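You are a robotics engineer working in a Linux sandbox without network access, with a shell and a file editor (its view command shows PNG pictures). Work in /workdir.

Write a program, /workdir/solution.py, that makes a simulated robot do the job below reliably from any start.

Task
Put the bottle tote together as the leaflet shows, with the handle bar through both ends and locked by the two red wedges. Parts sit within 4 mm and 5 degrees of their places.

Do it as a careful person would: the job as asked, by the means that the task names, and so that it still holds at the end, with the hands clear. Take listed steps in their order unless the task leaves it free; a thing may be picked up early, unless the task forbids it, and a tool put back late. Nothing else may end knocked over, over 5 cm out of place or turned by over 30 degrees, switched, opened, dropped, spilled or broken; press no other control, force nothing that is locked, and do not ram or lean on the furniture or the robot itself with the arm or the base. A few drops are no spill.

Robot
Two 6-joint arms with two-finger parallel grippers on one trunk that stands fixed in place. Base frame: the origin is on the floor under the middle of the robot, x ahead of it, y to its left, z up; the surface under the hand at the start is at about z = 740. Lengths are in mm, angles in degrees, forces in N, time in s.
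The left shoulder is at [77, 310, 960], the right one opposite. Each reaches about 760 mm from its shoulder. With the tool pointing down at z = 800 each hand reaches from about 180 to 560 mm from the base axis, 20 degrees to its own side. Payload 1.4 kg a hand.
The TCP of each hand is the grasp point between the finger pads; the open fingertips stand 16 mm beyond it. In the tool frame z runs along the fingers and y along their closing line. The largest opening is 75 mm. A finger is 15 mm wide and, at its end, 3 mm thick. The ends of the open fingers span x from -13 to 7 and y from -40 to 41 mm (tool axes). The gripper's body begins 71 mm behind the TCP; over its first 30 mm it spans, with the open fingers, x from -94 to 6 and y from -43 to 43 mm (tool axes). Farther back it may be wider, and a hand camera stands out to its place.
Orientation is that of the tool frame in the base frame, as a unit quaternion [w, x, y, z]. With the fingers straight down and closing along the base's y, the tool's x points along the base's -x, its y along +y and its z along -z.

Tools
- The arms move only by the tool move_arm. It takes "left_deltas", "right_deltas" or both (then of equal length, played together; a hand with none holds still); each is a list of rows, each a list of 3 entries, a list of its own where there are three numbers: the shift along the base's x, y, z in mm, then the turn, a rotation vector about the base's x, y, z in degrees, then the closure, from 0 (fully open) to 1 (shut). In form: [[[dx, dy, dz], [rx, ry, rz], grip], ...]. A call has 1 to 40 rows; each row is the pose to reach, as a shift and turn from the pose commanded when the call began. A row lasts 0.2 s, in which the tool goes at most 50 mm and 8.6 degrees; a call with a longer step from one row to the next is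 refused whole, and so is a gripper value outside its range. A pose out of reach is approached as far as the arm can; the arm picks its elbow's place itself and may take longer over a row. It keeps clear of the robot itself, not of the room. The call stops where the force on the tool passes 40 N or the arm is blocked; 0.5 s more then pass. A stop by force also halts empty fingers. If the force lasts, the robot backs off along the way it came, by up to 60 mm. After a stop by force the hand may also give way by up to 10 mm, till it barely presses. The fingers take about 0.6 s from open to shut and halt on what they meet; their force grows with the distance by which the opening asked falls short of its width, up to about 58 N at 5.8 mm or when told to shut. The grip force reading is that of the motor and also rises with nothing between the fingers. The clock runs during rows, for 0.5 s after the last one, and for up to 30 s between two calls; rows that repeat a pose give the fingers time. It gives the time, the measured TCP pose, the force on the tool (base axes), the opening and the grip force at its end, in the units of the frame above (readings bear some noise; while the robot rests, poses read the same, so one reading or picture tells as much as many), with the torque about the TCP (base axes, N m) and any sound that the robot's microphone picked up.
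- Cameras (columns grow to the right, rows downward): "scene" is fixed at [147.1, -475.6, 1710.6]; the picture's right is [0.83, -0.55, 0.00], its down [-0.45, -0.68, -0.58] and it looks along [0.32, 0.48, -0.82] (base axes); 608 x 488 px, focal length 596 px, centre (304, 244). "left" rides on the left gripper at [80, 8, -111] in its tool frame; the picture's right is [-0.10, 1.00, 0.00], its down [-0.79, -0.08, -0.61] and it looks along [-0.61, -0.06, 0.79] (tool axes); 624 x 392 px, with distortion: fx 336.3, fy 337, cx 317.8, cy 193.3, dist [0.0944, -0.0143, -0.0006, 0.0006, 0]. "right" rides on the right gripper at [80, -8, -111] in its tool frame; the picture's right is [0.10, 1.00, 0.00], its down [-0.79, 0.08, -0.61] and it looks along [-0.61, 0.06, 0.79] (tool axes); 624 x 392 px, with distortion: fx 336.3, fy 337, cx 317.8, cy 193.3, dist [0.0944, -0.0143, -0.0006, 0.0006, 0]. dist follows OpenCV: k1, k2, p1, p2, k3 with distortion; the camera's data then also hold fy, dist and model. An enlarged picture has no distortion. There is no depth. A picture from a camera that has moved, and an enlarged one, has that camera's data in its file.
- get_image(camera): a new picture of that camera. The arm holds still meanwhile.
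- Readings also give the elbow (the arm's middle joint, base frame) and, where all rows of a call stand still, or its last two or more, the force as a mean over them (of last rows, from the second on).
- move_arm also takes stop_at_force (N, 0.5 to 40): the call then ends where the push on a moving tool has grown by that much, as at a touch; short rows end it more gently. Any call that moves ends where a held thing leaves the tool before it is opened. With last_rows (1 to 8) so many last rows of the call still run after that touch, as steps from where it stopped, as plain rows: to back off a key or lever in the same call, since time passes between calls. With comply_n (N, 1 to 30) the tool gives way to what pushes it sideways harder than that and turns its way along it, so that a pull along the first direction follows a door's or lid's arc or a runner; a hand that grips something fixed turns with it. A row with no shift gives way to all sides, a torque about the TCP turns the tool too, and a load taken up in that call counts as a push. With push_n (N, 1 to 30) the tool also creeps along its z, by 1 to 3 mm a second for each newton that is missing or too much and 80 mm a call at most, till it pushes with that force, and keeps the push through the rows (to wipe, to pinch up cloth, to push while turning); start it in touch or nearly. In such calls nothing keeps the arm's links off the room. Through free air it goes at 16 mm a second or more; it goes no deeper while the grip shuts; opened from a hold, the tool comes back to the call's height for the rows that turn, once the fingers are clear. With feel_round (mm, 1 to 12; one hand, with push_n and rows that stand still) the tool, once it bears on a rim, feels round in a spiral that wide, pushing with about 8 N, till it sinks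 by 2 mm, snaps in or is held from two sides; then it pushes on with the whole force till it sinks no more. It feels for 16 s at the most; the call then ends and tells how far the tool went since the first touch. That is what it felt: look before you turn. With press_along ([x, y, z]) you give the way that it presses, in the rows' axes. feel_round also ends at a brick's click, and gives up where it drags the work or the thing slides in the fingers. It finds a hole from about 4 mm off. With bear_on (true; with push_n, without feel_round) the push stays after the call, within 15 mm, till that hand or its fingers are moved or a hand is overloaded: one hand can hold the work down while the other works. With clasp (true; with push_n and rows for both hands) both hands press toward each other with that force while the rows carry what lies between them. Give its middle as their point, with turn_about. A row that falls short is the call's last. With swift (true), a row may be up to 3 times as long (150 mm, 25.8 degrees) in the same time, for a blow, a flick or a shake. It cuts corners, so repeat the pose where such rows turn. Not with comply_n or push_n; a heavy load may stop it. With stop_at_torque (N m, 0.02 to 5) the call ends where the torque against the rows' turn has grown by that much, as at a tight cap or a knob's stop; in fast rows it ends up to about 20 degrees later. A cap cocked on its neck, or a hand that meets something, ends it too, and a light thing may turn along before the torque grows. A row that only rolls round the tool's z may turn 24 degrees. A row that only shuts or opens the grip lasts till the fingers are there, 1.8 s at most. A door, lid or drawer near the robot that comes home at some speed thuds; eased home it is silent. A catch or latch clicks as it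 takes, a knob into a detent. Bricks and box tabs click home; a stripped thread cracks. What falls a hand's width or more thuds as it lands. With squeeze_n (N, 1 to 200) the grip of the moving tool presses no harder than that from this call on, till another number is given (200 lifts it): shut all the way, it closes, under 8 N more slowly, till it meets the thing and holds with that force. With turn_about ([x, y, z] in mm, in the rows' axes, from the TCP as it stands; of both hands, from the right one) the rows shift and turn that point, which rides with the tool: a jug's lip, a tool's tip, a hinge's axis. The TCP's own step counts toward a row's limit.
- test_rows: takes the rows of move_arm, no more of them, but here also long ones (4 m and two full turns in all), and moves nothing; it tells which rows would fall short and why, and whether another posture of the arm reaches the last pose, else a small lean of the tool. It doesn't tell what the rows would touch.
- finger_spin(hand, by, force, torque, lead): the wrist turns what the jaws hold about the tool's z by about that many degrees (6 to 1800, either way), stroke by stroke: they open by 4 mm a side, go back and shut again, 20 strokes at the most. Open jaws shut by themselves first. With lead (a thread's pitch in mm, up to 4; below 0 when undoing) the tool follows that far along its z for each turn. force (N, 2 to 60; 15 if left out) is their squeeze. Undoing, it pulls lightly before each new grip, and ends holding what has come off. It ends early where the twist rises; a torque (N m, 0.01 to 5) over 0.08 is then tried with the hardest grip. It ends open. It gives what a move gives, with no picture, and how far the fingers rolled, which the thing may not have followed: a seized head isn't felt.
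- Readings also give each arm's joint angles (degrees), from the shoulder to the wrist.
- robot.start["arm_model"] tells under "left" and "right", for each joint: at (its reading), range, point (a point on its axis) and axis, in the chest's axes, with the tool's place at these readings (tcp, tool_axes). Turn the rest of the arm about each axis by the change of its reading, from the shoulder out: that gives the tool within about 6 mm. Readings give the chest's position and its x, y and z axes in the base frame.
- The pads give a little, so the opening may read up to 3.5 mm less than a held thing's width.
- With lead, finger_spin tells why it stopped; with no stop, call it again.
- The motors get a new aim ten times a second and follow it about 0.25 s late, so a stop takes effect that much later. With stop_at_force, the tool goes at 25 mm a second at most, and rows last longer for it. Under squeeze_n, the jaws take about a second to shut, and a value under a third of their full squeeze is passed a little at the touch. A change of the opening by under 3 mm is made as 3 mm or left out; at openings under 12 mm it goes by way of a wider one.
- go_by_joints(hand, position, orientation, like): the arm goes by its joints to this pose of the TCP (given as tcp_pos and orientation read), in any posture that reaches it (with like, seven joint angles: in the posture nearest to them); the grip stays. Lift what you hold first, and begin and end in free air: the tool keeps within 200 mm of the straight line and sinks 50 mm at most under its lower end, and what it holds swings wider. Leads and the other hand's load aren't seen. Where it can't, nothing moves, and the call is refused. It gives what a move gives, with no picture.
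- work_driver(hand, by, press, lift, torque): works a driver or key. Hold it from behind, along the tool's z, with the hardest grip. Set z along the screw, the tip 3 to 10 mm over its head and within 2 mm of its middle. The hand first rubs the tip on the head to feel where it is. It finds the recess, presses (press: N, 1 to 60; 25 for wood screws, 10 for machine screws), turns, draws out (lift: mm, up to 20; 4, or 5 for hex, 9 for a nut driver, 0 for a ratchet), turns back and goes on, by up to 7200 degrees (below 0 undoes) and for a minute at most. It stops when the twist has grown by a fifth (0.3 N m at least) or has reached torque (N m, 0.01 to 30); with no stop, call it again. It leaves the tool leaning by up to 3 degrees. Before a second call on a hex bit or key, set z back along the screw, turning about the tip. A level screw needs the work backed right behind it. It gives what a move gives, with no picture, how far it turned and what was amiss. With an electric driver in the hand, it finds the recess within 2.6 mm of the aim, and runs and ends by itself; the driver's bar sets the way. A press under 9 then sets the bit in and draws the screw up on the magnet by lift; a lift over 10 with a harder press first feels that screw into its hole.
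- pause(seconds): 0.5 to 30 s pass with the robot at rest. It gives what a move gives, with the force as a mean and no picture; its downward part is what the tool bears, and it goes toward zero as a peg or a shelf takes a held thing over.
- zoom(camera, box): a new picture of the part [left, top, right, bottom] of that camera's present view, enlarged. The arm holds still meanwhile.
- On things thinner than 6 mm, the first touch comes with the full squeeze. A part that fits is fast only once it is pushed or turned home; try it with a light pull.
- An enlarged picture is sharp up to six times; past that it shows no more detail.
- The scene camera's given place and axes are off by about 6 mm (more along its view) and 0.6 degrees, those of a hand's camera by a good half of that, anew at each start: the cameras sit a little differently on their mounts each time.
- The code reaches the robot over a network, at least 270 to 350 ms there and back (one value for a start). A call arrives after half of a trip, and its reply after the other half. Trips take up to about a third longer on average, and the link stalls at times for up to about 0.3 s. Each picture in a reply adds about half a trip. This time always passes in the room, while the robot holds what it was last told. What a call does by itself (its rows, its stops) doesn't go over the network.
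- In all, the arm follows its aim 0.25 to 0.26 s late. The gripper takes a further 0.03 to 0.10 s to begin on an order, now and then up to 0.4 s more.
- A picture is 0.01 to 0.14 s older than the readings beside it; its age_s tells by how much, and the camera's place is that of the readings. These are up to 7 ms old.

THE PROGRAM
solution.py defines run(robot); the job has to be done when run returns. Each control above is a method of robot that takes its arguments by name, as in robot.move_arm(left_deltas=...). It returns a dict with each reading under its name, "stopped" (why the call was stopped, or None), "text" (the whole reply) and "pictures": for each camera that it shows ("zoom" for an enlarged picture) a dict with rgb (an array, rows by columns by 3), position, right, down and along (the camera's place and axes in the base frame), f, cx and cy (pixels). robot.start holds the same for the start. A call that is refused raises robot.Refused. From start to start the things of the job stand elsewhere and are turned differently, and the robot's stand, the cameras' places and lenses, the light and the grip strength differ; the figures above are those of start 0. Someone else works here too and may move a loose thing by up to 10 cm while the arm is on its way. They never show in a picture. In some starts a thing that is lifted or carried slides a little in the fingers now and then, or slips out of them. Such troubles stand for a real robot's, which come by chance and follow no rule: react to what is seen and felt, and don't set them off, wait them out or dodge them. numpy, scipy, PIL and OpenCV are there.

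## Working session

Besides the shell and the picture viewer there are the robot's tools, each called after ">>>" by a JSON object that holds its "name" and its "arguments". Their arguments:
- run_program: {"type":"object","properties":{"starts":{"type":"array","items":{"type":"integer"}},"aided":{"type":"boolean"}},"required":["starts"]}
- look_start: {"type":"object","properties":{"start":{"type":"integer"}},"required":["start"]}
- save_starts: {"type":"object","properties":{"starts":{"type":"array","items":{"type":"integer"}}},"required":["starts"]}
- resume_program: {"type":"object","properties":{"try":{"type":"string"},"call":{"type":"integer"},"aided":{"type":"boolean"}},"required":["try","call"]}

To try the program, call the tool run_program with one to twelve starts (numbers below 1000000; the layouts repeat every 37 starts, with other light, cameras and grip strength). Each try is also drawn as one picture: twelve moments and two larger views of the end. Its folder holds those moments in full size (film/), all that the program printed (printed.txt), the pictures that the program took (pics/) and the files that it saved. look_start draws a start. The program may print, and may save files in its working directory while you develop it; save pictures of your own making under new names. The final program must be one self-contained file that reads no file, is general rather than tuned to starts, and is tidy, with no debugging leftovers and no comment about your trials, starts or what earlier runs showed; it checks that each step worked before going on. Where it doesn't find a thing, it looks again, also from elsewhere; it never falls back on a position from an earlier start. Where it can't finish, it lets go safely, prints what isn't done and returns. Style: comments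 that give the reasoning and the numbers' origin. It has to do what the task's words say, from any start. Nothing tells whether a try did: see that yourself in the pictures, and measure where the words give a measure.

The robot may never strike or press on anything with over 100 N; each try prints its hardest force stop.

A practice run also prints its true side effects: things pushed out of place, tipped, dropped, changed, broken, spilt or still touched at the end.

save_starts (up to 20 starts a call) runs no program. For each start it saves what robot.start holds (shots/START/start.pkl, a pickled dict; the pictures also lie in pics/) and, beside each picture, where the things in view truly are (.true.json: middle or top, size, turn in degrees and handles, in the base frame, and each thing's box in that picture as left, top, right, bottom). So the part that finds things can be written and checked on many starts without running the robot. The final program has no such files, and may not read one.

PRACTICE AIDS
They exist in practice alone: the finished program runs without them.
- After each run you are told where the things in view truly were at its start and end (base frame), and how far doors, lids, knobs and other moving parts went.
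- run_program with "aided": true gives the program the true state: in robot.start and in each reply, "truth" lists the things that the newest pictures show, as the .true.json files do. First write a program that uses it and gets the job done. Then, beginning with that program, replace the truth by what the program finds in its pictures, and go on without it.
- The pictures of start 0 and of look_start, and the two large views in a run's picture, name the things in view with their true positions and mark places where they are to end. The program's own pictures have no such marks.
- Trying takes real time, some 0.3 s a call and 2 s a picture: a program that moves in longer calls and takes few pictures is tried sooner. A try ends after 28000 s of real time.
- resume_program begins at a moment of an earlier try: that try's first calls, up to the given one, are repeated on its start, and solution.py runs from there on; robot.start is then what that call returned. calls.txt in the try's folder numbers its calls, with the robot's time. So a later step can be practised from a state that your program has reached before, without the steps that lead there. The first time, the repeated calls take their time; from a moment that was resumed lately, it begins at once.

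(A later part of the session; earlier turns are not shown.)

```bash
cd /workdir && cat src/70_work.py
```

```text
# ---------------------------------------------------------------------------
# The work.
# ---------------------------------------------------------------------------

class Assembly(Bench):
    def __init__(self, robot):
        super().__init__(robot)
        self.grasps, self.missing = {}, set()  # the grasps of each solid; the parts that a search hasn't found

    # -- planning -------------------------------------------------------------

    def ways_to_take(self, part, in_joint):
        """Straight up and, where the arm is too short for that, with the part rolled over by the closing fingers."""
        without = self.obstacles(part)
        obstacles, corners = (self.obstacles(), without), part.solid.corners
        if in_joint:
            return [Action(part, [part.T], obstacles, (22, 11), 0)]
        actions = []
        for roll in (0, 7, -7, 14, -14, 21, -21, 28, -28, 35, -35):
            T = moved(part.T, np.r_[0, 0, 0, roll * part.T[:3, 0]], part.centre)
            T = shifted(T, Z * (apply(part.T, corners)[:, 2].min() - apply(T, corners)[:, 2].min()))
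            if roll and (part.solid not in (RAIL, BAR) or without.gap([(part.solid, shifted(T, 2 * Z))], 1) < -1):
                continue
            lift = next((lift for lift in (25, 35, 50, 70, 100) if without.gap([(part.solid, shifted(T, lift * Z))], 12) >= 12), 130)
            path = [shifted(T, Z * lift * share) for share in (0, 0.5, 1)]
            actions.append(Action(part, path, obstacles, (22, 11), abs(roll) / 7))
        return actions

    def ways_to_drag(self, part):
        """The straight ways along which the part can slide that end where it has the most and the best grasps."""
        without, actions = self.obstacles(part), []
        obstacles = (self.obstacles(), without)
        grasps = [self.grasps[part.solid]] + ([Grasps.in_notches(part.solid)] if part.solid in NOTCHES else [])

        def free(T):
            return without.gap([(part.solid, shifted(T, 3 * Z))], 1) > -1

        for heading in Rotation.from_euler("Z", np.arange(0, 360, 15)[:, None], degrees=True).apply(X):
            path = list(takewhile(free, (shifted(part.T, mm * heading) for mm in range(0, 161, 10))))
            for count in range(len(path), 2, -5):
                *_, end = takewhile(free, (shifted(path[count - 1], -mm * Z) for mm in range(0, 100, 3)))
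                take = Action(part, [shifted(end, 3 * Z), shifted(end, 40 * Z)], obstacles, (22,), 0)
                ease = sum(np.exp(-Options(arm, kind, [take]).guess / 3).sum() for arm in self.arms for kind in grasps)
                actions.append(Action(part, path[:count], obstacles, (0,), count / 5 - 2 * np.log(ease + 1e-3)))
        return sorted(actions, key=lambda action: action.cost)[:12]

    def ways_to_put(self, job, part):
        without, actions = self.obstacles(part), []
        for way in [way for way in job.ways if way.holds(part)] or job.ways:
            with_part = Obstacles(without.placed + [(job.solid, way.at(way.stop))])
            path = [way.at(left) for left in way.stations(way.stop, way.start, 25)]
            actions.append(Action(part, path, (with_part, without), (16, 9), way.cost, way))
        return actions

    def plan(self, job, parts, holder=None):
        """The next grip towards the job's end: (grip,) to take a part up or put it in, or two and their meeting."""
        if job.solid not in self.grasps:
            self.grasps[job.solid] = Grasps.of(job.solid)
        grasps, best = self.grasps[job.solid].shunning(job.failed), (np.inf, None)
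        for part in parts:
            to_put, in_joint = self.ways_to_put(job, part), job.holds(part)
            putting = [Options(arm, grasps, to_put) for arm in self.arms]
            if holder:
                held = Grasps.held_by(holder).shunning(job.failed)
                firsts = [held.grip(holder, 0, 0)]
                if not held.inside:
                    grip = Options(holder, held, to_put, degrees=0.5, mm=-1).grip(0)
                    best = (grip.cost, (grip,))
            else:
                to_take = self.ways_to_take(part, in_joint)
                taking = [Options(arm, grasps, to_take) for arm in self.arms]
                for pair in zip(taking, putting):
                    cost, grip = one_hand_plan(*pair, best[0])
                    best = (cost, (grip,)) if grip else best
            # Below this cost no relay could be cheaper; and a part in its joints is only pushed home.
            if best[0] > HANDOVER_COST + (4 if holder else 8) and not in_joint:
                if not holder:
                    if job.solid in NOTCHES:
                        notches = Grasps.in_notches(job.solid).shunning(job.failed)
                        taking += [Options(arm, notches, to_take[:1], mm=0.3) for arm in self.arms]
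                    firsts = [grip for options in taking for grip in options.shortlist(36)]
                lasts = [grip for options in putting for grip in options.shortlist(16)]
                plain = RANDOM.permutation(np.flatnonzero(grasps.costs < 0.3))[:16]
                spares = [grasps.grip(arm, index, 1) for arm in self.arms for index in plain]
                cost, relay = relay_plan(job.solid, firsts, lasts, spares, self.obstacles(part), best[0])
                best = (cost, relay if holder else relay[:1]) if relay else best
        return best[1] if np.isfinite(best[0]) else None

    # -- taking ---------------------------------------------------------------

    def in_fingers(self, arm, scale=1):
        return doubt_about(arm.T, IN_FINGERS * scale ** 2, arm.load.centre)

    def see_load(self, arms, around, grasp, room, scale, thorough):
        """Measure how the first arm's load lies in its fingers.  room: how far the hand's body may be from where
        the planned grasp puts it."""
        arm, part, believed = arms[0], arms[0].load, arms[0].load.local
        if not self.shown(part, self.look(arms, around, part, self.in_fingers(arm, scale), thorough)):
            part.local = believed
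            raise Trouble(f"the {part.name} can't be made out in the hand")
        if np.abs(apply(inv(part.local), PALM.corners) - apply(grasp, PALM.corners)).max() > room:
            raise Trouble(f"the {part.name} has slid in the fingers")

    def reach_for(self, grip, part, hand, arms, spread):
        """Look at the part from where the hand stands back, and go in to hand, the tool's pose in the part's frame."""
        arm, believed = grip.arm, part.T
        around = np.vstack([ball(apply(part.T, hand[:3, 3]), 100), apply(part.T, part.solid.corners)])
        if not self.shown(part, self.look(arms, around, part, spread, thorough=True)):
            part.T, part.lost = believed, part.parent is None
            raise Trouble(f"the {part.name} isn't where it was")
        if np.abs(misplacement(part, believed)).max() > 12:
            raise Trouble(f"the {part.name} has moved")
        for by in (grip.back - 8, 12, 0, 0):
            goal = backed(part.T @ hand, by)
            if np.linalg.norm(step_between(arm.T, goal)[:3]) > 1.2:
                arm.slide([goal], pace=8)
                arm.allow_for_lag()

    def go_to(self, grip):
        """Bring the hand to the beginning of an action on a part that lies about."""
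        arm, part, hand = grip.arm, grip.action.part, grip.action.path[0] @ grip.grasp
        self.park(self.other(arm))
        self.travel(arm, arm.angles_for(backed(hand, grip.back)), grip.opening)
        self.reach_for(grip, part, inv(part.T) @ hand, [arm], LYING)

    def shut(self, grip, part):
        arm = grip.arm
        # Told to shut, or to go 6 mm farther than they can, the fingers press with their full force.
        arm.move(opening=grip.width + 7 if grip.inside else 0, rest=3)
        if arm.empty or not -4.5 < arm.opening - grip.width < 3.5:
            opening = arm.opening
            self.withdraw(grip)
            raise Trouble(f"the fingers shut to {opening:.0f} mm on a width of {grip.width:.0f} mm")
        part.T = arm.T @ inv(grip.grasp)
        arm.hold(part)

    def withdraw(self, grip, right_by=np.zeros(3)):
        """Take the strain off the arm, open the fingers and draw them back.

        right_by: the way that the barely open fingertips go first, to stand a leaning part upright."""
        arm = grip.arm
        if arm.load:
            arm.let_go()
        arm.lag = np.zeros(6)
        arm.move([arm.angles], rest=1)
        if np.linalg.norm(right_by) > 3:
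            arm.move(opening=grip.width + 7, rest=2)
            # Swinging about the wrist takes no more reach.
            wrist = arm.links(arm.angles)[3][:3, 3]
            lever = arm.T[:3, 3] - wrist
            arm.slide([moved(arm.T, np.r_[0, 0, 0, np.degrees(np.cross(lever, right_by) / (lever @ lever))], wrist)], pace=3, rest=2)
        arm.move(opening=grip.opening, rest=2)
        clear = next((by for by in np.arange(grip.back, 0, -8) if leeway(arm.angles_for(backed(arm.T, by))) > 0), 0)
        arm.slide([backed(arm.T, clear)], pace=8)

    def take_up(self, grip):
        path = grip.action.path
        self.go_to(grip)
        self.shut(grip, grip.action.part)
        grip.arm.slide([shifted(grip.arm.T, path[-1][:3, 3] - path[0][:3, 3])])

    def hand_over(self, giver, taker, meeting):
        part, giver, taker = giver.arm.load, giver.in_the_air(), taker.in_the_air()
        self.park(taker.arm)
        self.travel(giver.arm, giver.arm.angles_for(meeting @ giver.grasp))
        # Face to face, both hands will see a plate edge-on; so the taker first has a look from the side.
        watchers = self.post_watcher(giver.arm, [giver.arm.angles], giver.arm.angles, part.centre)
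        self.see_load([giver.arm, *watchers], ball(part.centre, part.solid.radius + 30), giver.grasp, 14, 1.5, True)
        self.travel(taker.arm, taker.arm.angles_for(backed(part.T @ taker.grasp)), taker.opening)
        self.reach_for(taker, part, taker.grasp, self.arms, self.in_fingers(giver.arm))
        self.shut(taker, part)
        self.withdraw(giver)
        self.park(giver.arm)

    def lay_down(self, arm):
        """Put the load on the bare table in front of the board, as flat as the grasp allows."""
        part, obstacles, actions = arm.load, self.obstacles(arm.load), []
        for upright, yaw, y in product(UPRIGHTS, (0, 45), (-240, -80, 80, 240)):
            T = pose(turn=yaw * Z) @ pose(turn=upright) @ pose(-part.solid.centre)
            height = -apply(T, part.solid.corners)[:, 2].min()
            T = shifted(T, (-195, y, TABLE.corners[:, 2].max() + height + 1))
            if obstacles.gap([(part.solid, T)], 1) > 0:
                actions.append(Action(part, [T, shifted(T, 30 * Z)], (obstacles, obstacles), (16,), height / 5))
        grip = Options(arm, Grasps.held_by(arm), actions).grip(0)
        if not grip.action:
            raise Trouble(f"there is no place to lay the {part.name} down")
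        self.park(self.other(arm))
        self.travel(arm, arm.angles_for(grip.action.path[1] @ grip.grasp))
        arm.slide([grip.action.path[0] @ grip.grasp])
        part.lost = True
        self.withdraw(grip)

    def drag(self, part):
        """Draw a part that can't be grasped to where it can, with the shut fingertips pressed on its top."""
        actions, tips = self.ways_to_drag(part), Grasps.on_top(part)
        grips = [grip for arm in self.arms if actions for grip in Options(arm, tips, actions).shortlist(1)]
        if grips:
            grip = min(grips, key=lambda grip: grip.cost)
            arm, path = grip.arm, grip.action.path
            self.go_to(grip)
            part.lost = True
            # 15 mm beyond the touch, the soft arm presses with some 3 N.
            pressing = shifted(arm.T, -18 * Z)
            arm.slide([pressing, shifted(pressing, path[-1][:3, 3] - path[0][:3, 3])], pace=4, rest=3)
            arm.slide([shifted(arm.T, 8 * Z)])
            self.withdraw(grip)
        part.lost = True

    # -- putting in -----------------------------------------------------------

    def mate(self, solid, point):
        return min((body for body in [self.floor] + [job.part for job in self.jobs] if body and body.solid is solid),
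                   key=lambda body: np.linalg.norm(body.centre - point))

    def drift(self, job):
        """The shift and yaw that take the job's seat to where its mates really are."""
        middle, rows, offsets = job.seats[0][:3, 3], [0.1 * np.eye(3)], [np.zeros(3)]
        for solid, point, axes in job.joints:
            mate = self.mate(solid, point)
            seats = next((other.seats for other in self.jobs if other.part is mate), [np.eye(4)])
            seat = max(seats, key=lambda seat: seat[:3, 0] @ mate.T[:3, 0])
            offset = apply(mate.T @ inv(seat), point) - point
            rows.append([[*axis[:2], np.radians(np.cross(point - middle, axis)[2])] for axis in axes])
            offsets.append(np.dot(axes, offset))
        x, y, yaw = np.linalg.lstsq(np.vstack(rows), np.concatenate(offsets), rcond=None)[0]
        return moved(np.eye(4), np.array([x, y, 0, 0, 0, yaw]), middle)

    def put_in(self, job, grip):
        arm, way, part = grip.arm, grip.action.way, grip.arm.load
        if not way.holds(part):
            self.park(self.other(arm))
            self.travel(arm, arm.angles_for(way.at(way.start) @ grip.grasp))
        insertion = Insertion(self, job, arm, way)
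        try:
            insertion.run()
        except Trouble:
            if arm.load:
                insertion.retreat()
            raise
        seat, across = self.drift(job) @ way.seat, arm.T[:3, 1]
        pinched = apply(inv(part.local), 10 * Z)
        self.withdraw(grip, across * (across @ (apply(seat, pinched) - apply(part.T, pinched))))
        fit = self.look(insertion.arms, insertion.around(0), part, doubt((1.5, 1.5, 1 + way.stop), 2))
        part.lost = not (self.shown(part, fit) and self.sits(part, job))
        # The parts before it may have been disturbed.
        for other in self.jobs:
            if other.part and not self.sits(other.part, other):
                other.part.lost = True

    def sits(self, part, job):
        """Within 3 mm and 3.5 degrees, which leaves some of the 4 and 5 allowed for what the pictures may be off."""
        step = self.to_seat(part, job)
        return part.parent is None and np.linalg.norm(step[:3]) < 3 and np.linalg.norm(step[3:]) < 3.5

    def loose(self, job):
        return [part for part in self.parts if part.solid is job.solid and part not in self.seated]

    def take_stock(self):
        """Search for what is lost and tick off what is in its place; the first job that isn't done, if any."""
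        for part in self.parts:
            # A loaded hand can't search and hides much, so only the tote's own parts are looked for meanwhile.
            urgent = not self.holder or any(job.part is part for job in self.jobs)
            if part.lost and urgent and part not in self.missing and not self.find(part):
                self.missing.add(part)
        for job in self.jobs:
            job.part = next((part for part in self.bodies if part.solid is job.solid and self.sits(part, job)), None)
        job = next((job for job in self.jobs if not job.part), None)
        # What hid a missing part may have gone into the tote by the time that it is needed.
        if job and not self.holder and all(part.lost for part in self.loose(job)) and not any(map(self.find, self.loose(job))):
            raise DeadEnd(f"the {job.name} is nowhere to be seen")
        return job

    def step(self, job):
        """Take up, pass on or put in a part for the job."""
        holder, loose = self.holder, [part for part in self.loose(job) if not part.lost]
        if holder and holder.load not in loose:
            return self.lay_down(holder)
        parts = [holder.load] if holder else list(filter(job.holds, loose)) or loose
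        plan = self.plan(job, parts, holder)
        if not plan:
            print(f"there is no grasp that gets the {job.name} to its place")
            return self.lay_down(holder) if holder else self.drag(parts[RANDOM.integers(len(parts))])
        try:
            if not holder:
                self.take_up(*plan)
            elif len(plan) == 1:
                self.put_in(job, *plan)
            else:
                self.hand_over(*plan)
        except Trouble:
            if not any(part.lost for part in parts):
                job.failed.append(plan[:2][-1].grasp)
            raise

    def inspect(self):
        """Look the finished tote over from both sides."""
        for arm in self.arms:
            self.park(self.other(arm))
            self.overview(arm, 100 * Z)

    def assemble(self):
        steps, surveyed, inspected = Counter(), False, False
        for _ in range(120):
            try:
                if not surveyed:
                    self.survey()
                    surveyed = True
                job = self.take_stock()
                if not job and inspected:
                    return
                steps[job] += 1
                if job and steps[job] > 16:  # a job takes two to four
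                    raise DeadEnd(f"the {job.name} couldn't be put in")
                inspected = not job
                self.step(job) if job else self.inspect()
            except Trouble as trouble:
                print(trouble)
        raise DeadEnd("too much went wrong")


class Insertion:
    """Takes a held part along its way, looking after every step.

    Each small move ends about 0.5 mm off by chance, and the joints allow 0.75 mm.  So the part is lined up
    just before each gate and tried; where it doesn't pass, it is lifted and tried again.  It is never dragged,
    as the parts that it meets stand loose.  The arm is so soft that a miss presses with 1 or 2 N only."""

    def __init__(self, assembly, job, arm, way):
        self.assembly, self.job, self.arm, self.way, self.part = assembly, job, arm, way, arm.load
        self.mates = list({assembly.mate(solid, point) for solid, point, _ in job.joints} - {assembly.floor})
        self.arms, self.watched = [arm], None  # those whose cameras look on, and the gate that they are set for
        self.grasp, self.misses, self.nudge = inv(self.part.local), 0, 0

    def around(self, left):
        """Points that take in the joints that the part is in or about to enter, and as much of it as is near them."""
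        joints = np.array([point for _, point, _ in self.job.joints], float)
        gaps = self.part.solid.distance(apply(inv(self.way.at(left)), joints))
        joints = joints[gaps < gaps.min() + 80]
        corners, middle = apply(self.way.at(left), self.part.solid.corners), joints.mean(0)
        return np.vstack([ball(point, 45) for point in joints] + [middle + np.clip(corners - middle, -110, 110)])

    def goal(self, left):
        return self.assembly.drift(self.job) @ self.way.at(left)

    @property
    def left(self):
        """The distance that the part's most backward corner still has to go."""
        about = -misplacement(self.part, self.goal(0)).mean(0) @ self.way.heading
        return about - (misplacement(self.part, self.goal(about)) @ self.way.heading).min()

    @property
    def lean(self):
        """How far the mates have been pushed along the way."""
        return (self.goal(0) - self.assembly.floor.T @ self.way.at(0))[:3, 3] @ self.way.heading

    @property
    def astray(self):
        """How far to the side of its way the part's leading end is."""
        heading, off = self.way.heading, misplacement(self.part, self.goal(self.left))
        ahead = apply(self.part.T, self.part.solid.corners) @ heading
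        return np.abs((off - np.outer(off @ heading, heading))[ahead > ahead.max() - 22]).max()

    def measure(self, scale=0.4, thorough=False):
        self.assembly.see_load(self.arms, self.around(self.left), self.grasp, 20, scale, thorough)

    def advance(self, *stops, aside=np.zeros(3)):
        """Go along the way till these distances are left, one after another."""
        stations = [self.left]
        for stop in stops:
            stations += self.way.stations(stations[-1], stop, 5 if abs(stations[-1] - stop) > 15 else 2)[1:]
        self.arm.slide([shifted(self.goal(left), aside) @ inv(self.part.local) for left in stations[1:]])

    def retreat(self):
        if self.left < self.way.gates[0]:
            self.advance(self.way.start)
        else:
            self.arm.slide([shifted(self.arm.T, -10 * self.way.heading)])

    def scatter(self):
        """After a few misses the pictures are suspect, and the aim is scattered more and more."""
        return np.cross(self.way.heading, RANDOM.normal(size=3)) * min(0.12 * self.misses, 1.2)

    def post_watcher(self, gate, elsewhere=False):
        way, arm = self.way, self.arm

        def angles(left, by=0):
            return arm.angles_for(backed(way.at(left) @ inv(self.part.local), by))

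        sweep = [angles(left) for left in way.stations(way.start, way.stop, 40)] + [angles(way.stop, BACK)]
        if leeway(angles(gate + 3)) > -5:
            self.arms = [arm] + self.assembly.post_watcher(arm, [row for row in sweep if leeway(row) > -5], angles(gate + 3),
                                                           self.around(gate).mean(0), self.mates, elsewhere)
        self.watched = gate

    def circle(self, gate):
        """The floor stands firm in its frame, so a part may bear on it lightly and circle till it drops in."""
        share = np.linspace(0, 1, 34)
        radius = min(1.5 + 0.25 * self.misses, 3) * np.sin(np.pi * share)
        asides = radius[:, None] * np.c_[np.cos(25 * share), np.sin(25 * share), 0 * share]
        lefts = gate + np.interp(share, (0, 0.12, 0.85, 1), (2, -2, -4, -6))
        self.arm.slide([shifted(self.goal(left), aside) @ inv(self.part.local) for left, aside in zip(lefts, asides)])

    def try_gate(self, gate):
        """Try up to three times, by the readings alone, to get 6 mm past a gate; else end 3 mm before it."""
        for _ in range(3):
            if self.astray > 1.5 or self.left < gate + 1.5:
                self.advance(gate + 3)
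            if self.mates:
                self.advance(gate + 2, gate - 6, aside=self.scatter())
            else:
                self.circle(gate)
            if self.left < gate - 2.5:
                return
            self.misses += 1
        self.advance(gate + 3)

    def push_home(self):
        """Push a little beyond the stop; whether the part is there.  The more pushes it has withstood, the
        more of what seems to be left is put down to the pictures."""
        stop = self.way.stop
        if self.misses and self.left > stop + 3:
            self.advance(self.left + 3)
        self.advance(stop - min(3 + self.misses, 7), aside=self.scatter())
        self.measure()
        self.misses += 1
        return self.left < stop + min(1 + 0.75 * self.misses, 3.25)

    def centre(self):
        """Bring the bar a step nearer to lying evenly in upright ends; whether it does.

        The least friction takes the ends' tops along by some 7 mm.  So the bar is first centred in the leaning
        ends and then drawn back together with them.  Where it sticks, it is nudged harder and harder."""
        before, near = self.left, min(1 + 0.06 * self.misses, 1.5)
        if abs(before) > near:
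            self.advance(-self.nudge, 0)
        else:
            self.advance(self.lean)
        self.measure()
        self.misses += 1
        stuck = abs(before) > near and self.left / before > 0.5
        self.nudge = np.clip(self.nudge + 0.8 * self.left, -9, 9) if stuck else 0
        return abs(self.left) < near and abs(self.lean) < 1.5 * near

    def run(self):
        way, stage = self.way, None
        self.post_watcher(way.gates[-1] if self.left < way.gates[-1] + 100 else way.gates[0])
        self.measure(1.5, thorough=True)
        for _ in range(30):
            left, missed = self.left, self.misses
            gate = next((gate for gate in way.gates if gate < left + 2.5), None)
            self.misses, stage = self.misses if gate == stage else 0, gate
            if self.misses > 15:
                break
            if gate is None:
                if self.push_home() if way.bottoms else self.centre():
                    return
                continue
            if abs(gate - self.watched) > 100:
                self.post_watcher(gate)
            if left > gate + 10:
                self.advance(max(gate + 5, left - 50))
                self.arm.allow_for_lag()
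            else:
                self.try_gate(gate)
            # Six misses in a row are hardly chance: look from somewhere else.
            suspect = self.misses // 6 > missed // 6
            if suspect:
                self.post_watcher(gate, elsewhere=True)
            self.measure(1.5 if suspect else 0.4, thorough=suspect)
        raise Trouble(f"the {self.job.name} doesn't go in")


def run(robot):
    assembly = Assembly(robot)
    try:
        assembly.assemble()
    except DeadEnd as reason:
        print(f"Not finished: {reason}.  Still to go in:", ", ".join(job.name for job in assembly.jobs if not job.part))
    for arm in sorted(assembly.arms, key=lambda arm: not arm.load):
        try:
            if arm.load:
                assembly.lay_down(arm)
            assembly.park(arm)
        except Trouble as trouble:
            print(trouble)
```

```bash
cd /workdir && cat src/50_plan.py
```

```text
# ---------------------------------------------------------------------------
# Planning.  Costs are rough marks for risk: a few for a cramped, stretched or
# lopsided grasp, five for passing the part to the other hand.
# ---------------------------------------------------------------------------

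BACK = 60           # mm along the fingers at which the open hand stands ready, if its reach allows
HANDOVER_COST = 5


def backed(T, by=BACK):
    return T @ pose(-by * Z)


class Grasps:
    """Tool poses in a part's frame at which the pads lie flat on it, with their widths and costs."""

    # Points in the tool's x-z plane: the pad, the finger behind it, and what has to stay off the part.
    PAD = [(x, z) for z, back in ((14, -3), (10, -5), (5, -8), (0, -11), (-5, -15)) for x in (back, 5)]
    SHANK = [(-25, -14), (-10, -14), (6, -14)]
    HAND = [(7, -25), (-15, -25), (-38, -25), (-55, -38), (-75, -48), (-98, -50), (40, -106), (68, -93), (108, -93)]

    def __init__(self, poses, widths, costs, inside=False):
        self.poses, self.widths, self.costs, self.inside = poses, widths, costs, inside

    @classmethod
    def of(cls, solid):
        return cls(*(np.concatenate(column) for column in zip(*(cls._across(solid, axis) for axis in range(3)))))

    @classmethod
    def _across(cls, solid, axis):
        u, v = (axis + 1) % 3, (axis + 2) % 3
        U, V, N = np.eye(3)[[u, v, axis]]
        low, size = solid.corners.min(0), solid.size
        # Maps of where the two fingers would meet the part, by rays from so far away that they are parallel.
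        cells = np.mgrid[-0.5:size[u] + 1, -0.5:size[v] + 1]
        flat = (cells[0] + low[u])[..., None] * U + (cells[1] + low[v])[..., None] * V
        faces = []
        for side in (1, -1):
            origin = solid.centre + side * 1e7 * N
            faces.append((1 - solid.hit(origin, flat.reshape(-1, 3) - origin)[0]).reshape(cells[0].shape) * side * origin[axis])
        # Sites for the fingertips, closer together towards the part's edges, where room is short.
        even = [np.linspace(-1, 1, 2 * int(size[k] / np.clip(size[k] / 14, 2, 8) / 2) + 1) for k in (u, v)]
        sites = box(*(1.3 * t - 0.3 * t ** 3 for t in even), (0,))[:, :2] * (size[[u, v]] / 2 - 1.5) + size[[u, v]] / 2
        found = []
        for angle in np.radians(np.arange(0, 360, 10)):
            for flip in (1, -1):
                z = np.cos(angle) * U + np.sin(angle) * V
                R = np.c_[np.cross(flip * N, z), flip * N, z]
                tcp = sites - 9 * z[[u, v]]
                points = tcp[:, None] + np.array(cls.PAD + cls.SHANK + cls.HAND) @ R[[u, v]][:, [0, 2]].T
                cell = np.clip(np.floor(points).astype(int) + 1, 0, np.subtract(cells[0].shape, 1))
                heights = np.array([face[cell[..., 0], cell[..., 1]] for face in faces])
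                pads, rest = len(cls.PAD), len(cls.PAD + cls.SHANK)
                outer = heights[..., :rest].max(2)
                touch = (heights[..., :pads] > outer[..., None] - 0.5).all(0).mean(1)
                good = (touch >= 0.4) & (outer.sum(0) < 70) & np.isinf(heights[0, :, rest:]).all(1)
                poses = np.tile(pose(turn=R), (good.sum(), 1, 1))
                poses[:, (u, v), 3] = tcp[good] + low[[u, v]]
                poses[:, axis, 3] = (outer[0, good] - outer[1, good]) / 2
                found.append((poses, outer.sum(0)[good], 5 * (1 - touch[good]) ** 2))
        return [np.concatenate(column) for column in zip(*found)]

    @classmethod
    def in_notches(cls, solid):
        """For a plate that lies flat and is too wide or hemmed in: the shut fingertips are spread in a notch."""
        found = []
        for (x, low, high, width), side, flip, lean in product(NOTCHES[solid], (1, -1), (1, -1), np.radians(range(-30, 31, 10))):
            z = side * np.cos(lean) * Y + np.sin(lean) * Z
            # The lower corner of the 11 mm wide tips stays 1.8 mm short of the plate's far face.
            depth = solid.size[1] / 2 - 1.8 - 5.5 * abs(np.sin(lean))
            for along in np.linspace(low + 6, high - 6, 7):
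                T = pose((x, side * depth, along), np.c_[np.cross(flip * X, z), flip * X, z]) @ pose((-1, 0, -16))
                found.append((T, width - 7.8, 2 * abs(lean)))  # 7.8 mm: both fingers at the notch's rim
        return cls(*map(np.array, zip(*found)), inside=True)

    @classmethod
    def on_top(cls, part):
        """For dragging a part: the shut fingertips, slanting any way, just above the middle of its upper side."""
        eye, offsets = apply(part.T, part.solid.filling.mean(0)) + 1e5 * Z, box(*[(-0.3, 0, 0.3)] * 2, (0,))
        rays = part.solid.radius * offsets - 1e5 * Z
        reach = cast(eye, rays, [part])[0]
        found = []
        for R in Rotation.random(2000, random_state=1).as_matrix():
            tip = min(FINGERS[0].corners @ R.T, FINGERS[1].corners @ R.T, key=lambda corners: corners[:, 2].min())
            found += [(inv(part.T) @ pose(eye + far * ray + 3 * Z - tip[tip[:, 2].argmin()], R), 0,
                       20 * np.linalg.norm(offset) + 6 * (1 + R[2, 2]))
                      for far, ray, offset in zip(reach, rays, offsets) if R[2, 2] < -0.25 and np.isfinite(far)]
        return cls(*map(np.array, zip(*found)), inside=True)

    @classmethod
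    def held_by(cls, arm):
        return cls(inv(arm.load.local)[None], np.array([arm.opening + 1]), np.zeros(1), arm.asked > arm.opening)

    def grip(self, arm, index, cost):
        return Grip(arm, self.poses[index], self.widths[index], self.inside, cost)

    def shunning(self, failed):
        """The same grasps, dearer the more often one like them has failed."""
        return Grasps(self.poses, self.widths, self.costs + 6 * sum(self.near(T, 20, 25) for T in failed), self.inside)

    def near(self, other, mm, degrees):
        return ((np.linalg.norm(self.poses[:, :3, 3] - other[:3, 3], axis=1) < mm)
                & ((self.poses[:, :3, :3] * other[:3, :3]).sum((1, 2)) > 1 + 2 * np.cos(np.radians(degrees))))


def posture_cost(arm, T, least=3):
    """Marks for coming close to a joint's limit; endless with less than so many degrees to spare."""
    spare = leeway(arm.angles_for(T))
    return np.where(spare >= least, 7 / np.maximum(spare, 3), np.inf)


def lopsidedness(solid, T, grasps):
    """Marks for how far the part's weight hangs to the side of the pads."""
    lever = (solid.filling.mean(0) - grasps[..., :3, 3]) @ np.swapaxes(T[..., :3, :3], -1, -2)
    return np.linalg.norm(lever[..., :2], axis=-1) / 45 + np.linalg.norm(lever, axis=-1) / 150


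class Action:
    """Taking a part up or, run backwards, putting it in.  The hand is open at path[0] and shut along the rest."""

    def __init__(self, part, path, obstacles, rooms, cost, way=None):
        self.part, self.path, self.rooms, self.cost, self.way = part, path, rooms, cost, way
        self.with_part, self.without_part = obstacles

    def guess(self, arm, grasps, least):
        """For all grasps at once: the cost of the posture, and that of being cramped as far as a rough test tells."""
        ajar = -grasps.widths.min() if grasps.inside else min(self.rooms)
        stages = [(self.path[0], 0, ajar), (self.path[-1], 0, 0), (self.path[0], BACK / 2, ajar)]
        stages += [(T, 0, 0) for T in self.path[1:-1]]
        posture, room = np.zeros(len(grasps.costs)), np.full(len(grasps.costs), 10.0)
        for sparseness in (12, 2):
            for T, by, wider in stages:
                still = np.flatnonzero(np.isfinite(posture) & (room > 0))
                hands = backed(T @ grasps.poses[still], by)
                if sparseness == 12:
                    posture[still] = np.maximum(posture[still], posture_cost(arm, hands, least))
                    still, hands = still[np.isfinite(posture[still])], hands[np.isfinite(posture[still])]
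                aside = hands[:, None, :3, 1] * (grasps.widths[still, None, None] + wider) / 2
                for solid, side in ((PALM, 0), (FINGERS[0], 1), (FINGERS[1], -1)):
                    points = np.vstack([solid.corners, solid.skin[::sparseness]]) @ hands[:, :3, :3].transpose(0, 2, 1)
                    gaps = self.without_part.rough_gaps(points + hands[:, None, :3, 3] + side * aside)
                    room[still] = np.minimum(room[still], gaps.min(1) + 1.5)
        cramp = np.where(room > 0, 8 / np.maximum(room, 1), np.inf)
        return self.cost + lopsidedness(self.part.solid, self.path[0], grasps.poses) + posture, cramp

    def test(self, grip, least):
        """The cost of being cramped, with the opening and the distance to stand back that are the least so."""
        arm, grasp, width = grip.arm, grip.grasp, grip.width

        def gap(obstacles, T, opening):
            angles = arm.angles_for(T)
            return obstacles.gap(arm.shape(angles, opening), 18) if leeway(angles) > 0 else -9

        best = (-9, 0, 0, 0)
        for opening in {grip.ajar(room) for room in self.rooms}:
            room = 10
            for back in BACK * np.arange(6) / 4:
                here = gap(self.with_part, backed(self.path[0] @ grasp, back), opening)
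                room = min(room, here)
                if room < max(least, best[0]):
                    break
                # The hand gets to where it stands back, and leaves it, by a free route, which needs more room.
                if back >= BACK / 2:
                    best = max(best, (min(room, here - 7), -abs(back - BACK), opening, back))
        room = best[0]
        for T in self.path[1:]:
            room = min(room, gap(self.without_part, T @ grasp, width)) if room >= least else room
        return (8 / max(room, 1) if room >= least else np.inf), *best[2:]


class Options:
    """The grasps with which an arm can do one of some actions.  The slow tests are made only when asked for."""

    def __init__(self, arm, grasps, actions, degrees=3, mm=1):
        """degrees and mm: the least to spare at the joints' limits and around the hand."""
        self.arm, self.grasps, self.actions, self.mm = arm, grasps, actions, mm
        self.bases, self.cramps = np.stack([action.guess(arm, grasps, degrees) for action in actions], 1)
        self.bases += grasps.costs / 2  # a grasp counts twice: for taking and for putting
        self.guess, self.known = (self.bases + self.cramps).min(0), {}

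    def grip(self, index):
        """The cheapest grip with a grasp; its cost is endless if none will do."""
        if index not in self.known:
            best = self.grasps.grip(self.arm, index, np.inf)
            for k in np.argsort(self.bases[:, index] + self.cramps[:, index]):
                if self.bases[k, index] + self.cramps[k, index] < best.cost:
                    cramp, *clearances = self.actions[k].test(best, self.mm)
                    if self.bases[k, index] + cramp < best.cost:
                        best.cost, best.action = self.bases[k, index] + cramp, self.actions[k]
                        best.opening, best.back = clearances
            self.known[index] = best
        return self.known[index]

    def shortlist(self, count):
        """Cheap grips that differ from one another."""
        cost, grips = self.guess.copy(), []
        for _ in range(700):
            index = cost.argmin()
            if np.isinf(cost[index]) or len(grips) == count:
                break
            grip = self.grip(index)
            if grip.cost < cost[index] + 0.5:
                grips.append(grip)
                cost[self.grasps.near(grip.grasp, self.actions[0].part.solid.radius / 4, 35)] = np.inf
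            else:
                # Its close neighbours will hardly do better.
                alike = self.grasps.near(grip.grasp, 3, 5)
                cost[alike] = np.maximum(cost[alike], grip.cost)
        return grips


class Grip:
    """An arm with a grasp, and what it does with it, if anything besides passing the part on."""

    def __init__(self, arm, grasp, width, inside, cost=0):
        self.arm, self.grasp, self.width, self.inside, self.cost = arm, grasp, width, inside, cost
        self.action, self.opening, self.back = None, self.ajar(16), BACK

    def ajar(self, room):
        """The opening with which the fingers come and go."""
        return 0 if self.inside else min(self.width + room, WIDE_OPEN)

    def in_the_air(self):
        return Grip(self.arm, self.grasp, self.width, self.inside)


def one_hand_plan(taking, putting, limit):
    """The cheapest grasp that serves for both, as its cost and its first grip."""
    guess, best = taking.guess + putting.guess, (limit, None)
    for _ in range(900):
        index = guess.argmin()
        if guess[index] >= best[0]:
            break
        cost = putting.grip(index).cost
        if np.isfinite(cost):
            cost += taking.grip(index).cost
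        guess[taking.grasps.near(taking.grasps.poses[index], 1 if np.isfinite(cost) else 4, 5)] = np.inf
        if cost < best[0]:
            best = (cost, taking.grip(index))
    return best


MEETING_TURNS = Rotation.random(500, random_state=1).as_matrix()


def meeting(solid, giver, taker, obstacles):
    """The cost and the part's pose for passing it on in front of the robot."""
    def apart(shape):
        """The least gap between the two while one holds the part and the other comes or goes."""
        return min(Obstacles(shape(a, 0)).gap(sum((shape(b, by) for by in (0, BACK / 2, BACK)), []), 25)
                   for a, b in (grips, grips[::-1]))

    grips = giver.in_the_air(), taker.in_the_air()
    room = apart(lambda grip, by: hand_at(backed(grip.grasp, by), grip.opening))
    if room < 8:
        return np.inf, None
    # Clear of the trunk's platform, and no higher than the hands can point down.
    places = box((280, 330, 380), (-120, -40, 40, 120), (920, 980, 1040))
    poses = np.tile(np.eye(4), (len(places), len(MEETING_TURNS), 1, 1))
    poses[..., :3, :3], poses[..., :3, 3] = MEETING_TURNS, places[:, None]
    poses = giver.arm.stand @ poses.reshape(-1, 4, 4) @ pose(-solid.centre)
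    cost = np.full(len(poses), 50 / room - 2)
    for grip, by in ((giver, 0), (taker, 0), (giver, BACK), (taker, BACK)):
        cost += (posture_cost(grip.arm, backed(poses @ grip.grasp, by), 6) + lopsidedness(solid, poses, grip.grasp) / 2) / 2
        poses, cost = poses[np.isfinite(cost)], cost[np.isfinite(cost)]
    for index in np.argsort(cost)[:80]:
        def shape(grip, by):
            return grip.arm.shape(grip.arm.angles_for(backed(poses[index] @ grip.grasp, by)), grip.opening)

        whole = sum((shape(grip, by) for grip in grips for by in (0, BACK)), [(solid, poses[index])])
        if obstacles.gap(whole, 30) >= 30 and apart(shape) >= room - 1:
            return cost[index], poses[index]
    return np.inf, None


def relay_plan(solid, firsts, lasts, spares, obstacles, limit):
    """The cheapest chain of grips with one or two handovers: its cost, first two grips and their meeting."""
    chains = [(a, b) for a in firsts for b in lasts if a.arm is not b.arm]
    chains += [(a, b, c) for a in firsts for c in lasts for b in spares if a.arm is c.arm is not b.arm]
    meetings, best = {}, (limit, None)
    for least, _, grips in sorted((sum(grip.cost for grip in grips) + HANDOVER_COST * (len(grips) - 1), k, grips)
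                                  for k, grips in enumerate(chains)):
        if least + 1 >= best[0] or len(meetings) > 1200:
            break
        for pair in zip(grips, grips[1:]):
            if pair not in meetings:
                meetings[pair] = meeting(solid, *pair, obstacles)
            least += meetings[pair][0]
            if least >= best[0]:
                break
        else:
            best = (least, (*grips[:2], meetings[grips[:2]][1]))
    return best


class Route:
    """A way through the air for an arm and its load: a roadmap in joint space whose edges are tested on demand."""

    MARGIN = 18  # mm; less only near the ends, where the hand may be in a tight spot

    def __init__(self, arm, goal, opening, obstacles, margin=MARGIN):
        self.arm, self.opening, self.obstacles, self.margin = arm, opening, obstacles, margin
        self.ends = np.array([arm.angles, goal])
        self.end_gaps = np.array([self.gap(angles) for angles in self.ends])

    def gap(self, angles):
        shape = self.arm.shape(angles, self.opening)
        gap = 60
        if self.arm.load:
            load = (self.arm.load.solid, shape[2][1] @ self.arm.load.local)
            upper_arm, T = shape[3]
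            gap = min(gap, upper_arm.distance(apply(inv(T) @ load[1], load[0].skin)).min())
            shape.append(load)
        return self.obstacles.gap(shape, gap)

    def length(self, a, b):
        return np.linalg.norm((a - b) * Arm.LEVERS, axis=-1)

    def spare(self, angles):
        wanted = self.end_gaps - 1.5 + 0.12 * np.maximum(self.length(self.ends, angles) - 60, 0)
        return self.gap(angles) - min(self.margin, wanted.min())

    def clear(self, a, b):
        length, done = self.length(a, b), 0
        if length > 60 and self.spare((a + b) / 2) < 0:
            return False
        while done < length:
            spare = self.spare(a + (b - a) * done / length)
            if spare < 0:
                return False
            done += 0.8 * spare + 7
        return True

    def costs(self, nodes):
        """For each two nodes, the length of the way between them.  A load is best carried low and well within the
        arms' reach, and a wedge not over the tote, out of which no finger could fetch it: other ways count for more."""
        lengths = self.length(nodes[:, None], nodes)
        if self.arm.load:
            spots = np.array([apply(self.arm.links(node)[-1] @ self.arm.load.local, self.arm.load.pivot) for node in nodes])
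            # Between nodes the load swings round the shoulder: as complex numbers, the logarithms change evenly.
            shoulder, trunk = self.arm.links(nodes[0])[0][:2, 3] @ (1, 1j), self.arm.stand[:2, 3] @ (1, 1j)
            logs, shares = np.log(spots[:, :2] @ (1, 1j) - shoulder), np.linspace(0.03, 0.97, 16)[:, None, None]
            flat = shoulder + np.exp(shares * logs + (1 - shares) * logs[:, None])
            over_tote = np.clip(125 - np.maximum(-flat.real, abs(flat.imag) + 10), 0, 40) / 40 * (self.arm.load.solid is WEDGE)
            astray = np.clip(abs((flat - trunk).real - 440) - 150, 0, 60) / 60
            lengths *= 1 + (spots[:, 2] + spots[:, 2:]) / 500 + (8 * over_tote + 5 * astray).mean(0)
        return lengths + 25  # 25: what a corner is worth

    def waypoints(self, count):
        """Ways out of the two ends, mostly upwards or backwards; and places between them, higher up or nearer by."""
        def middles():
            return self.ends[0] + RANDOM.random((count, 1)) * (self.ends[1] - self.ends[0])

        exits = np.array([self.arm.links(angles)[-1] for angles in self.ends])[RANDOM.integers(2, size=count)]
        out = unit(RANDOM.random((count, 1)) * Z - RANDOM.random((count, 1)) ** 2 * exits[:, :3, 2]
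                   + RANDOM.normal(size=(count, 3)) * RANDOM.random((count, 1)) ** 2)
        exits[:, :3, 3] += out * RANDOM.uniform(20, 220, (count, 1))
        nearer = np.array([shifted(self.arm.links(angles)[-1], RANDOM.uniform((-280, 0, -30), (0, 0, 90))) for angles in middles()])
        higher = middles() + RANDOM.normal(size=(count, 6)) * (12, 14, 12, 20, 15, 20) - (0, 14, 0, 0, 0, 0)
        nodes = np.vstack([self.arm.angles_for(exits), self.arm.angles_for(nearer), higher])
        return np.clip(np.nan_to_num(nodes, nan=-62), LIMITS[:, 0] + 2, LIMITS[:, 1] - 2)

    def corners(self):
        if not self.arm.load and self.clear(*self.ends):
            return self.ends
        for count in (50, 120):
            nodes = np.vstack([self.ends] + [node for node in self.waypoints(count) if self.spare(node) > 0])
            costs, tested = self.costs(nodes), set()
            for _ in range(12 * count):
                total, previous = dijkstra(costs, indices=0, return_predecessors=True)
                if np.isinf(total[1]):
                    break
                path = [1]
                while path[-1]:
                    path.append(previous[path[-1]])
                for edge in map(frozenset, zip(path, path[1:])):
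                    i, j = edge
                    if edge not in tested and not self.clear(nodes[i], nodes[j]):
                        costs[i, j] = costs[j, i] = np.inf
                        break
                    tested.add(edge)
                else:
                    return self.eased(nodes[path[::-1]])
        return []

    def eased(self, corners):
        """Move the corners about, wherever that makes the way clearly cheaper."""
        for k in list(range(1, len(corners) - 1)) * (80 if self.arm.load else 10):
            before, old, after = corners[k - 1:k + 2]
            new = old + RANDOM.random() ** 2 * (before + RANDOM.random() * (after - before) - old)
            new += RANDOM.normal(size=6) * RANDOM.uniform(10, 70) / Arm.LEVERS
            was, would_be = self.costs(np.array([before, after, old, new]))[:2, 2:].sum(0)
            if would_be < was - 25 and leeway(new) > 2 and self.spare(new) > 0 and self.clear(before, new) and self.clear(after, new):
                corners[k] = new
        return corners

    def rows(self):
        """Slow near obstacles and corners, since the soft joints stray from a fast path."""
        rows, corners = [], self.corners()
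        for a, b in zip(corners, corners[1:]):
            length, done = self.length(a, b) + 1e-6, 0
            while done < length:
                room = self.gap(a + (b - a) * done / length)
                done = min(length, done + np.clip(min(0.9 * room, 12 + 0.6 * min(done, length - done)), 7, 42))
                rows.append(a + (b - a) * done / length)
        return rows


def _sight_turns():
    """Tool orientations, by direction of sight and spin about it, that show a thing above the fingertips."""
    directions = Rotation.from_euler("ZY", [(round_, 90 + down) for round_ in range(0, 360, 20)
                                            for down in (12, 25, 40, 55, 72)], degrees=True).as_matrix()
    # The fingertips begin 30 degrees off the tool's z, and the picture 8 degrees off it.
    spins = Rotation.from_euler("ZY", [(spin, 22) for spin in range(0, 360, 30)], degrees=True).as_matrix()
    return directions[:, None] @ spins, directions[:, :, 2]


SIGHT_TURNS, SIGHT_LINES = _sight_turns()


def vantages(arm, focus, distances, steepest=0):
    """Joint angles from which the hand's camera looks at the focus, one for each direction and distance."""
    found = []
    for distance in distances:
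        poses = np.tile(np.eye(4), (*SIGHT_TURNS.shape[:2], 1, 1))
        poses[..., :3, :3] = SIGHT_TURNS
        poses[..., :3, 3] = focus - distance * SIGHT_LINES[:, None] - SIGHT_TURNS @ arm.mount[:3, 3]
        angles = arm.angles_for(poses[-SIGHT_LINES[:, 2] >= steepest])
        spare = np.minimum(leeway(angles), 12) + RANDOM.random(angles.shape[:2])
        found += [row[k] for row, k, best in zip(angles, spare.argmax(1), spare.max(1)) if best > 5]
    return [found[k] for k in RANDOM.permutation(len(found))]
```

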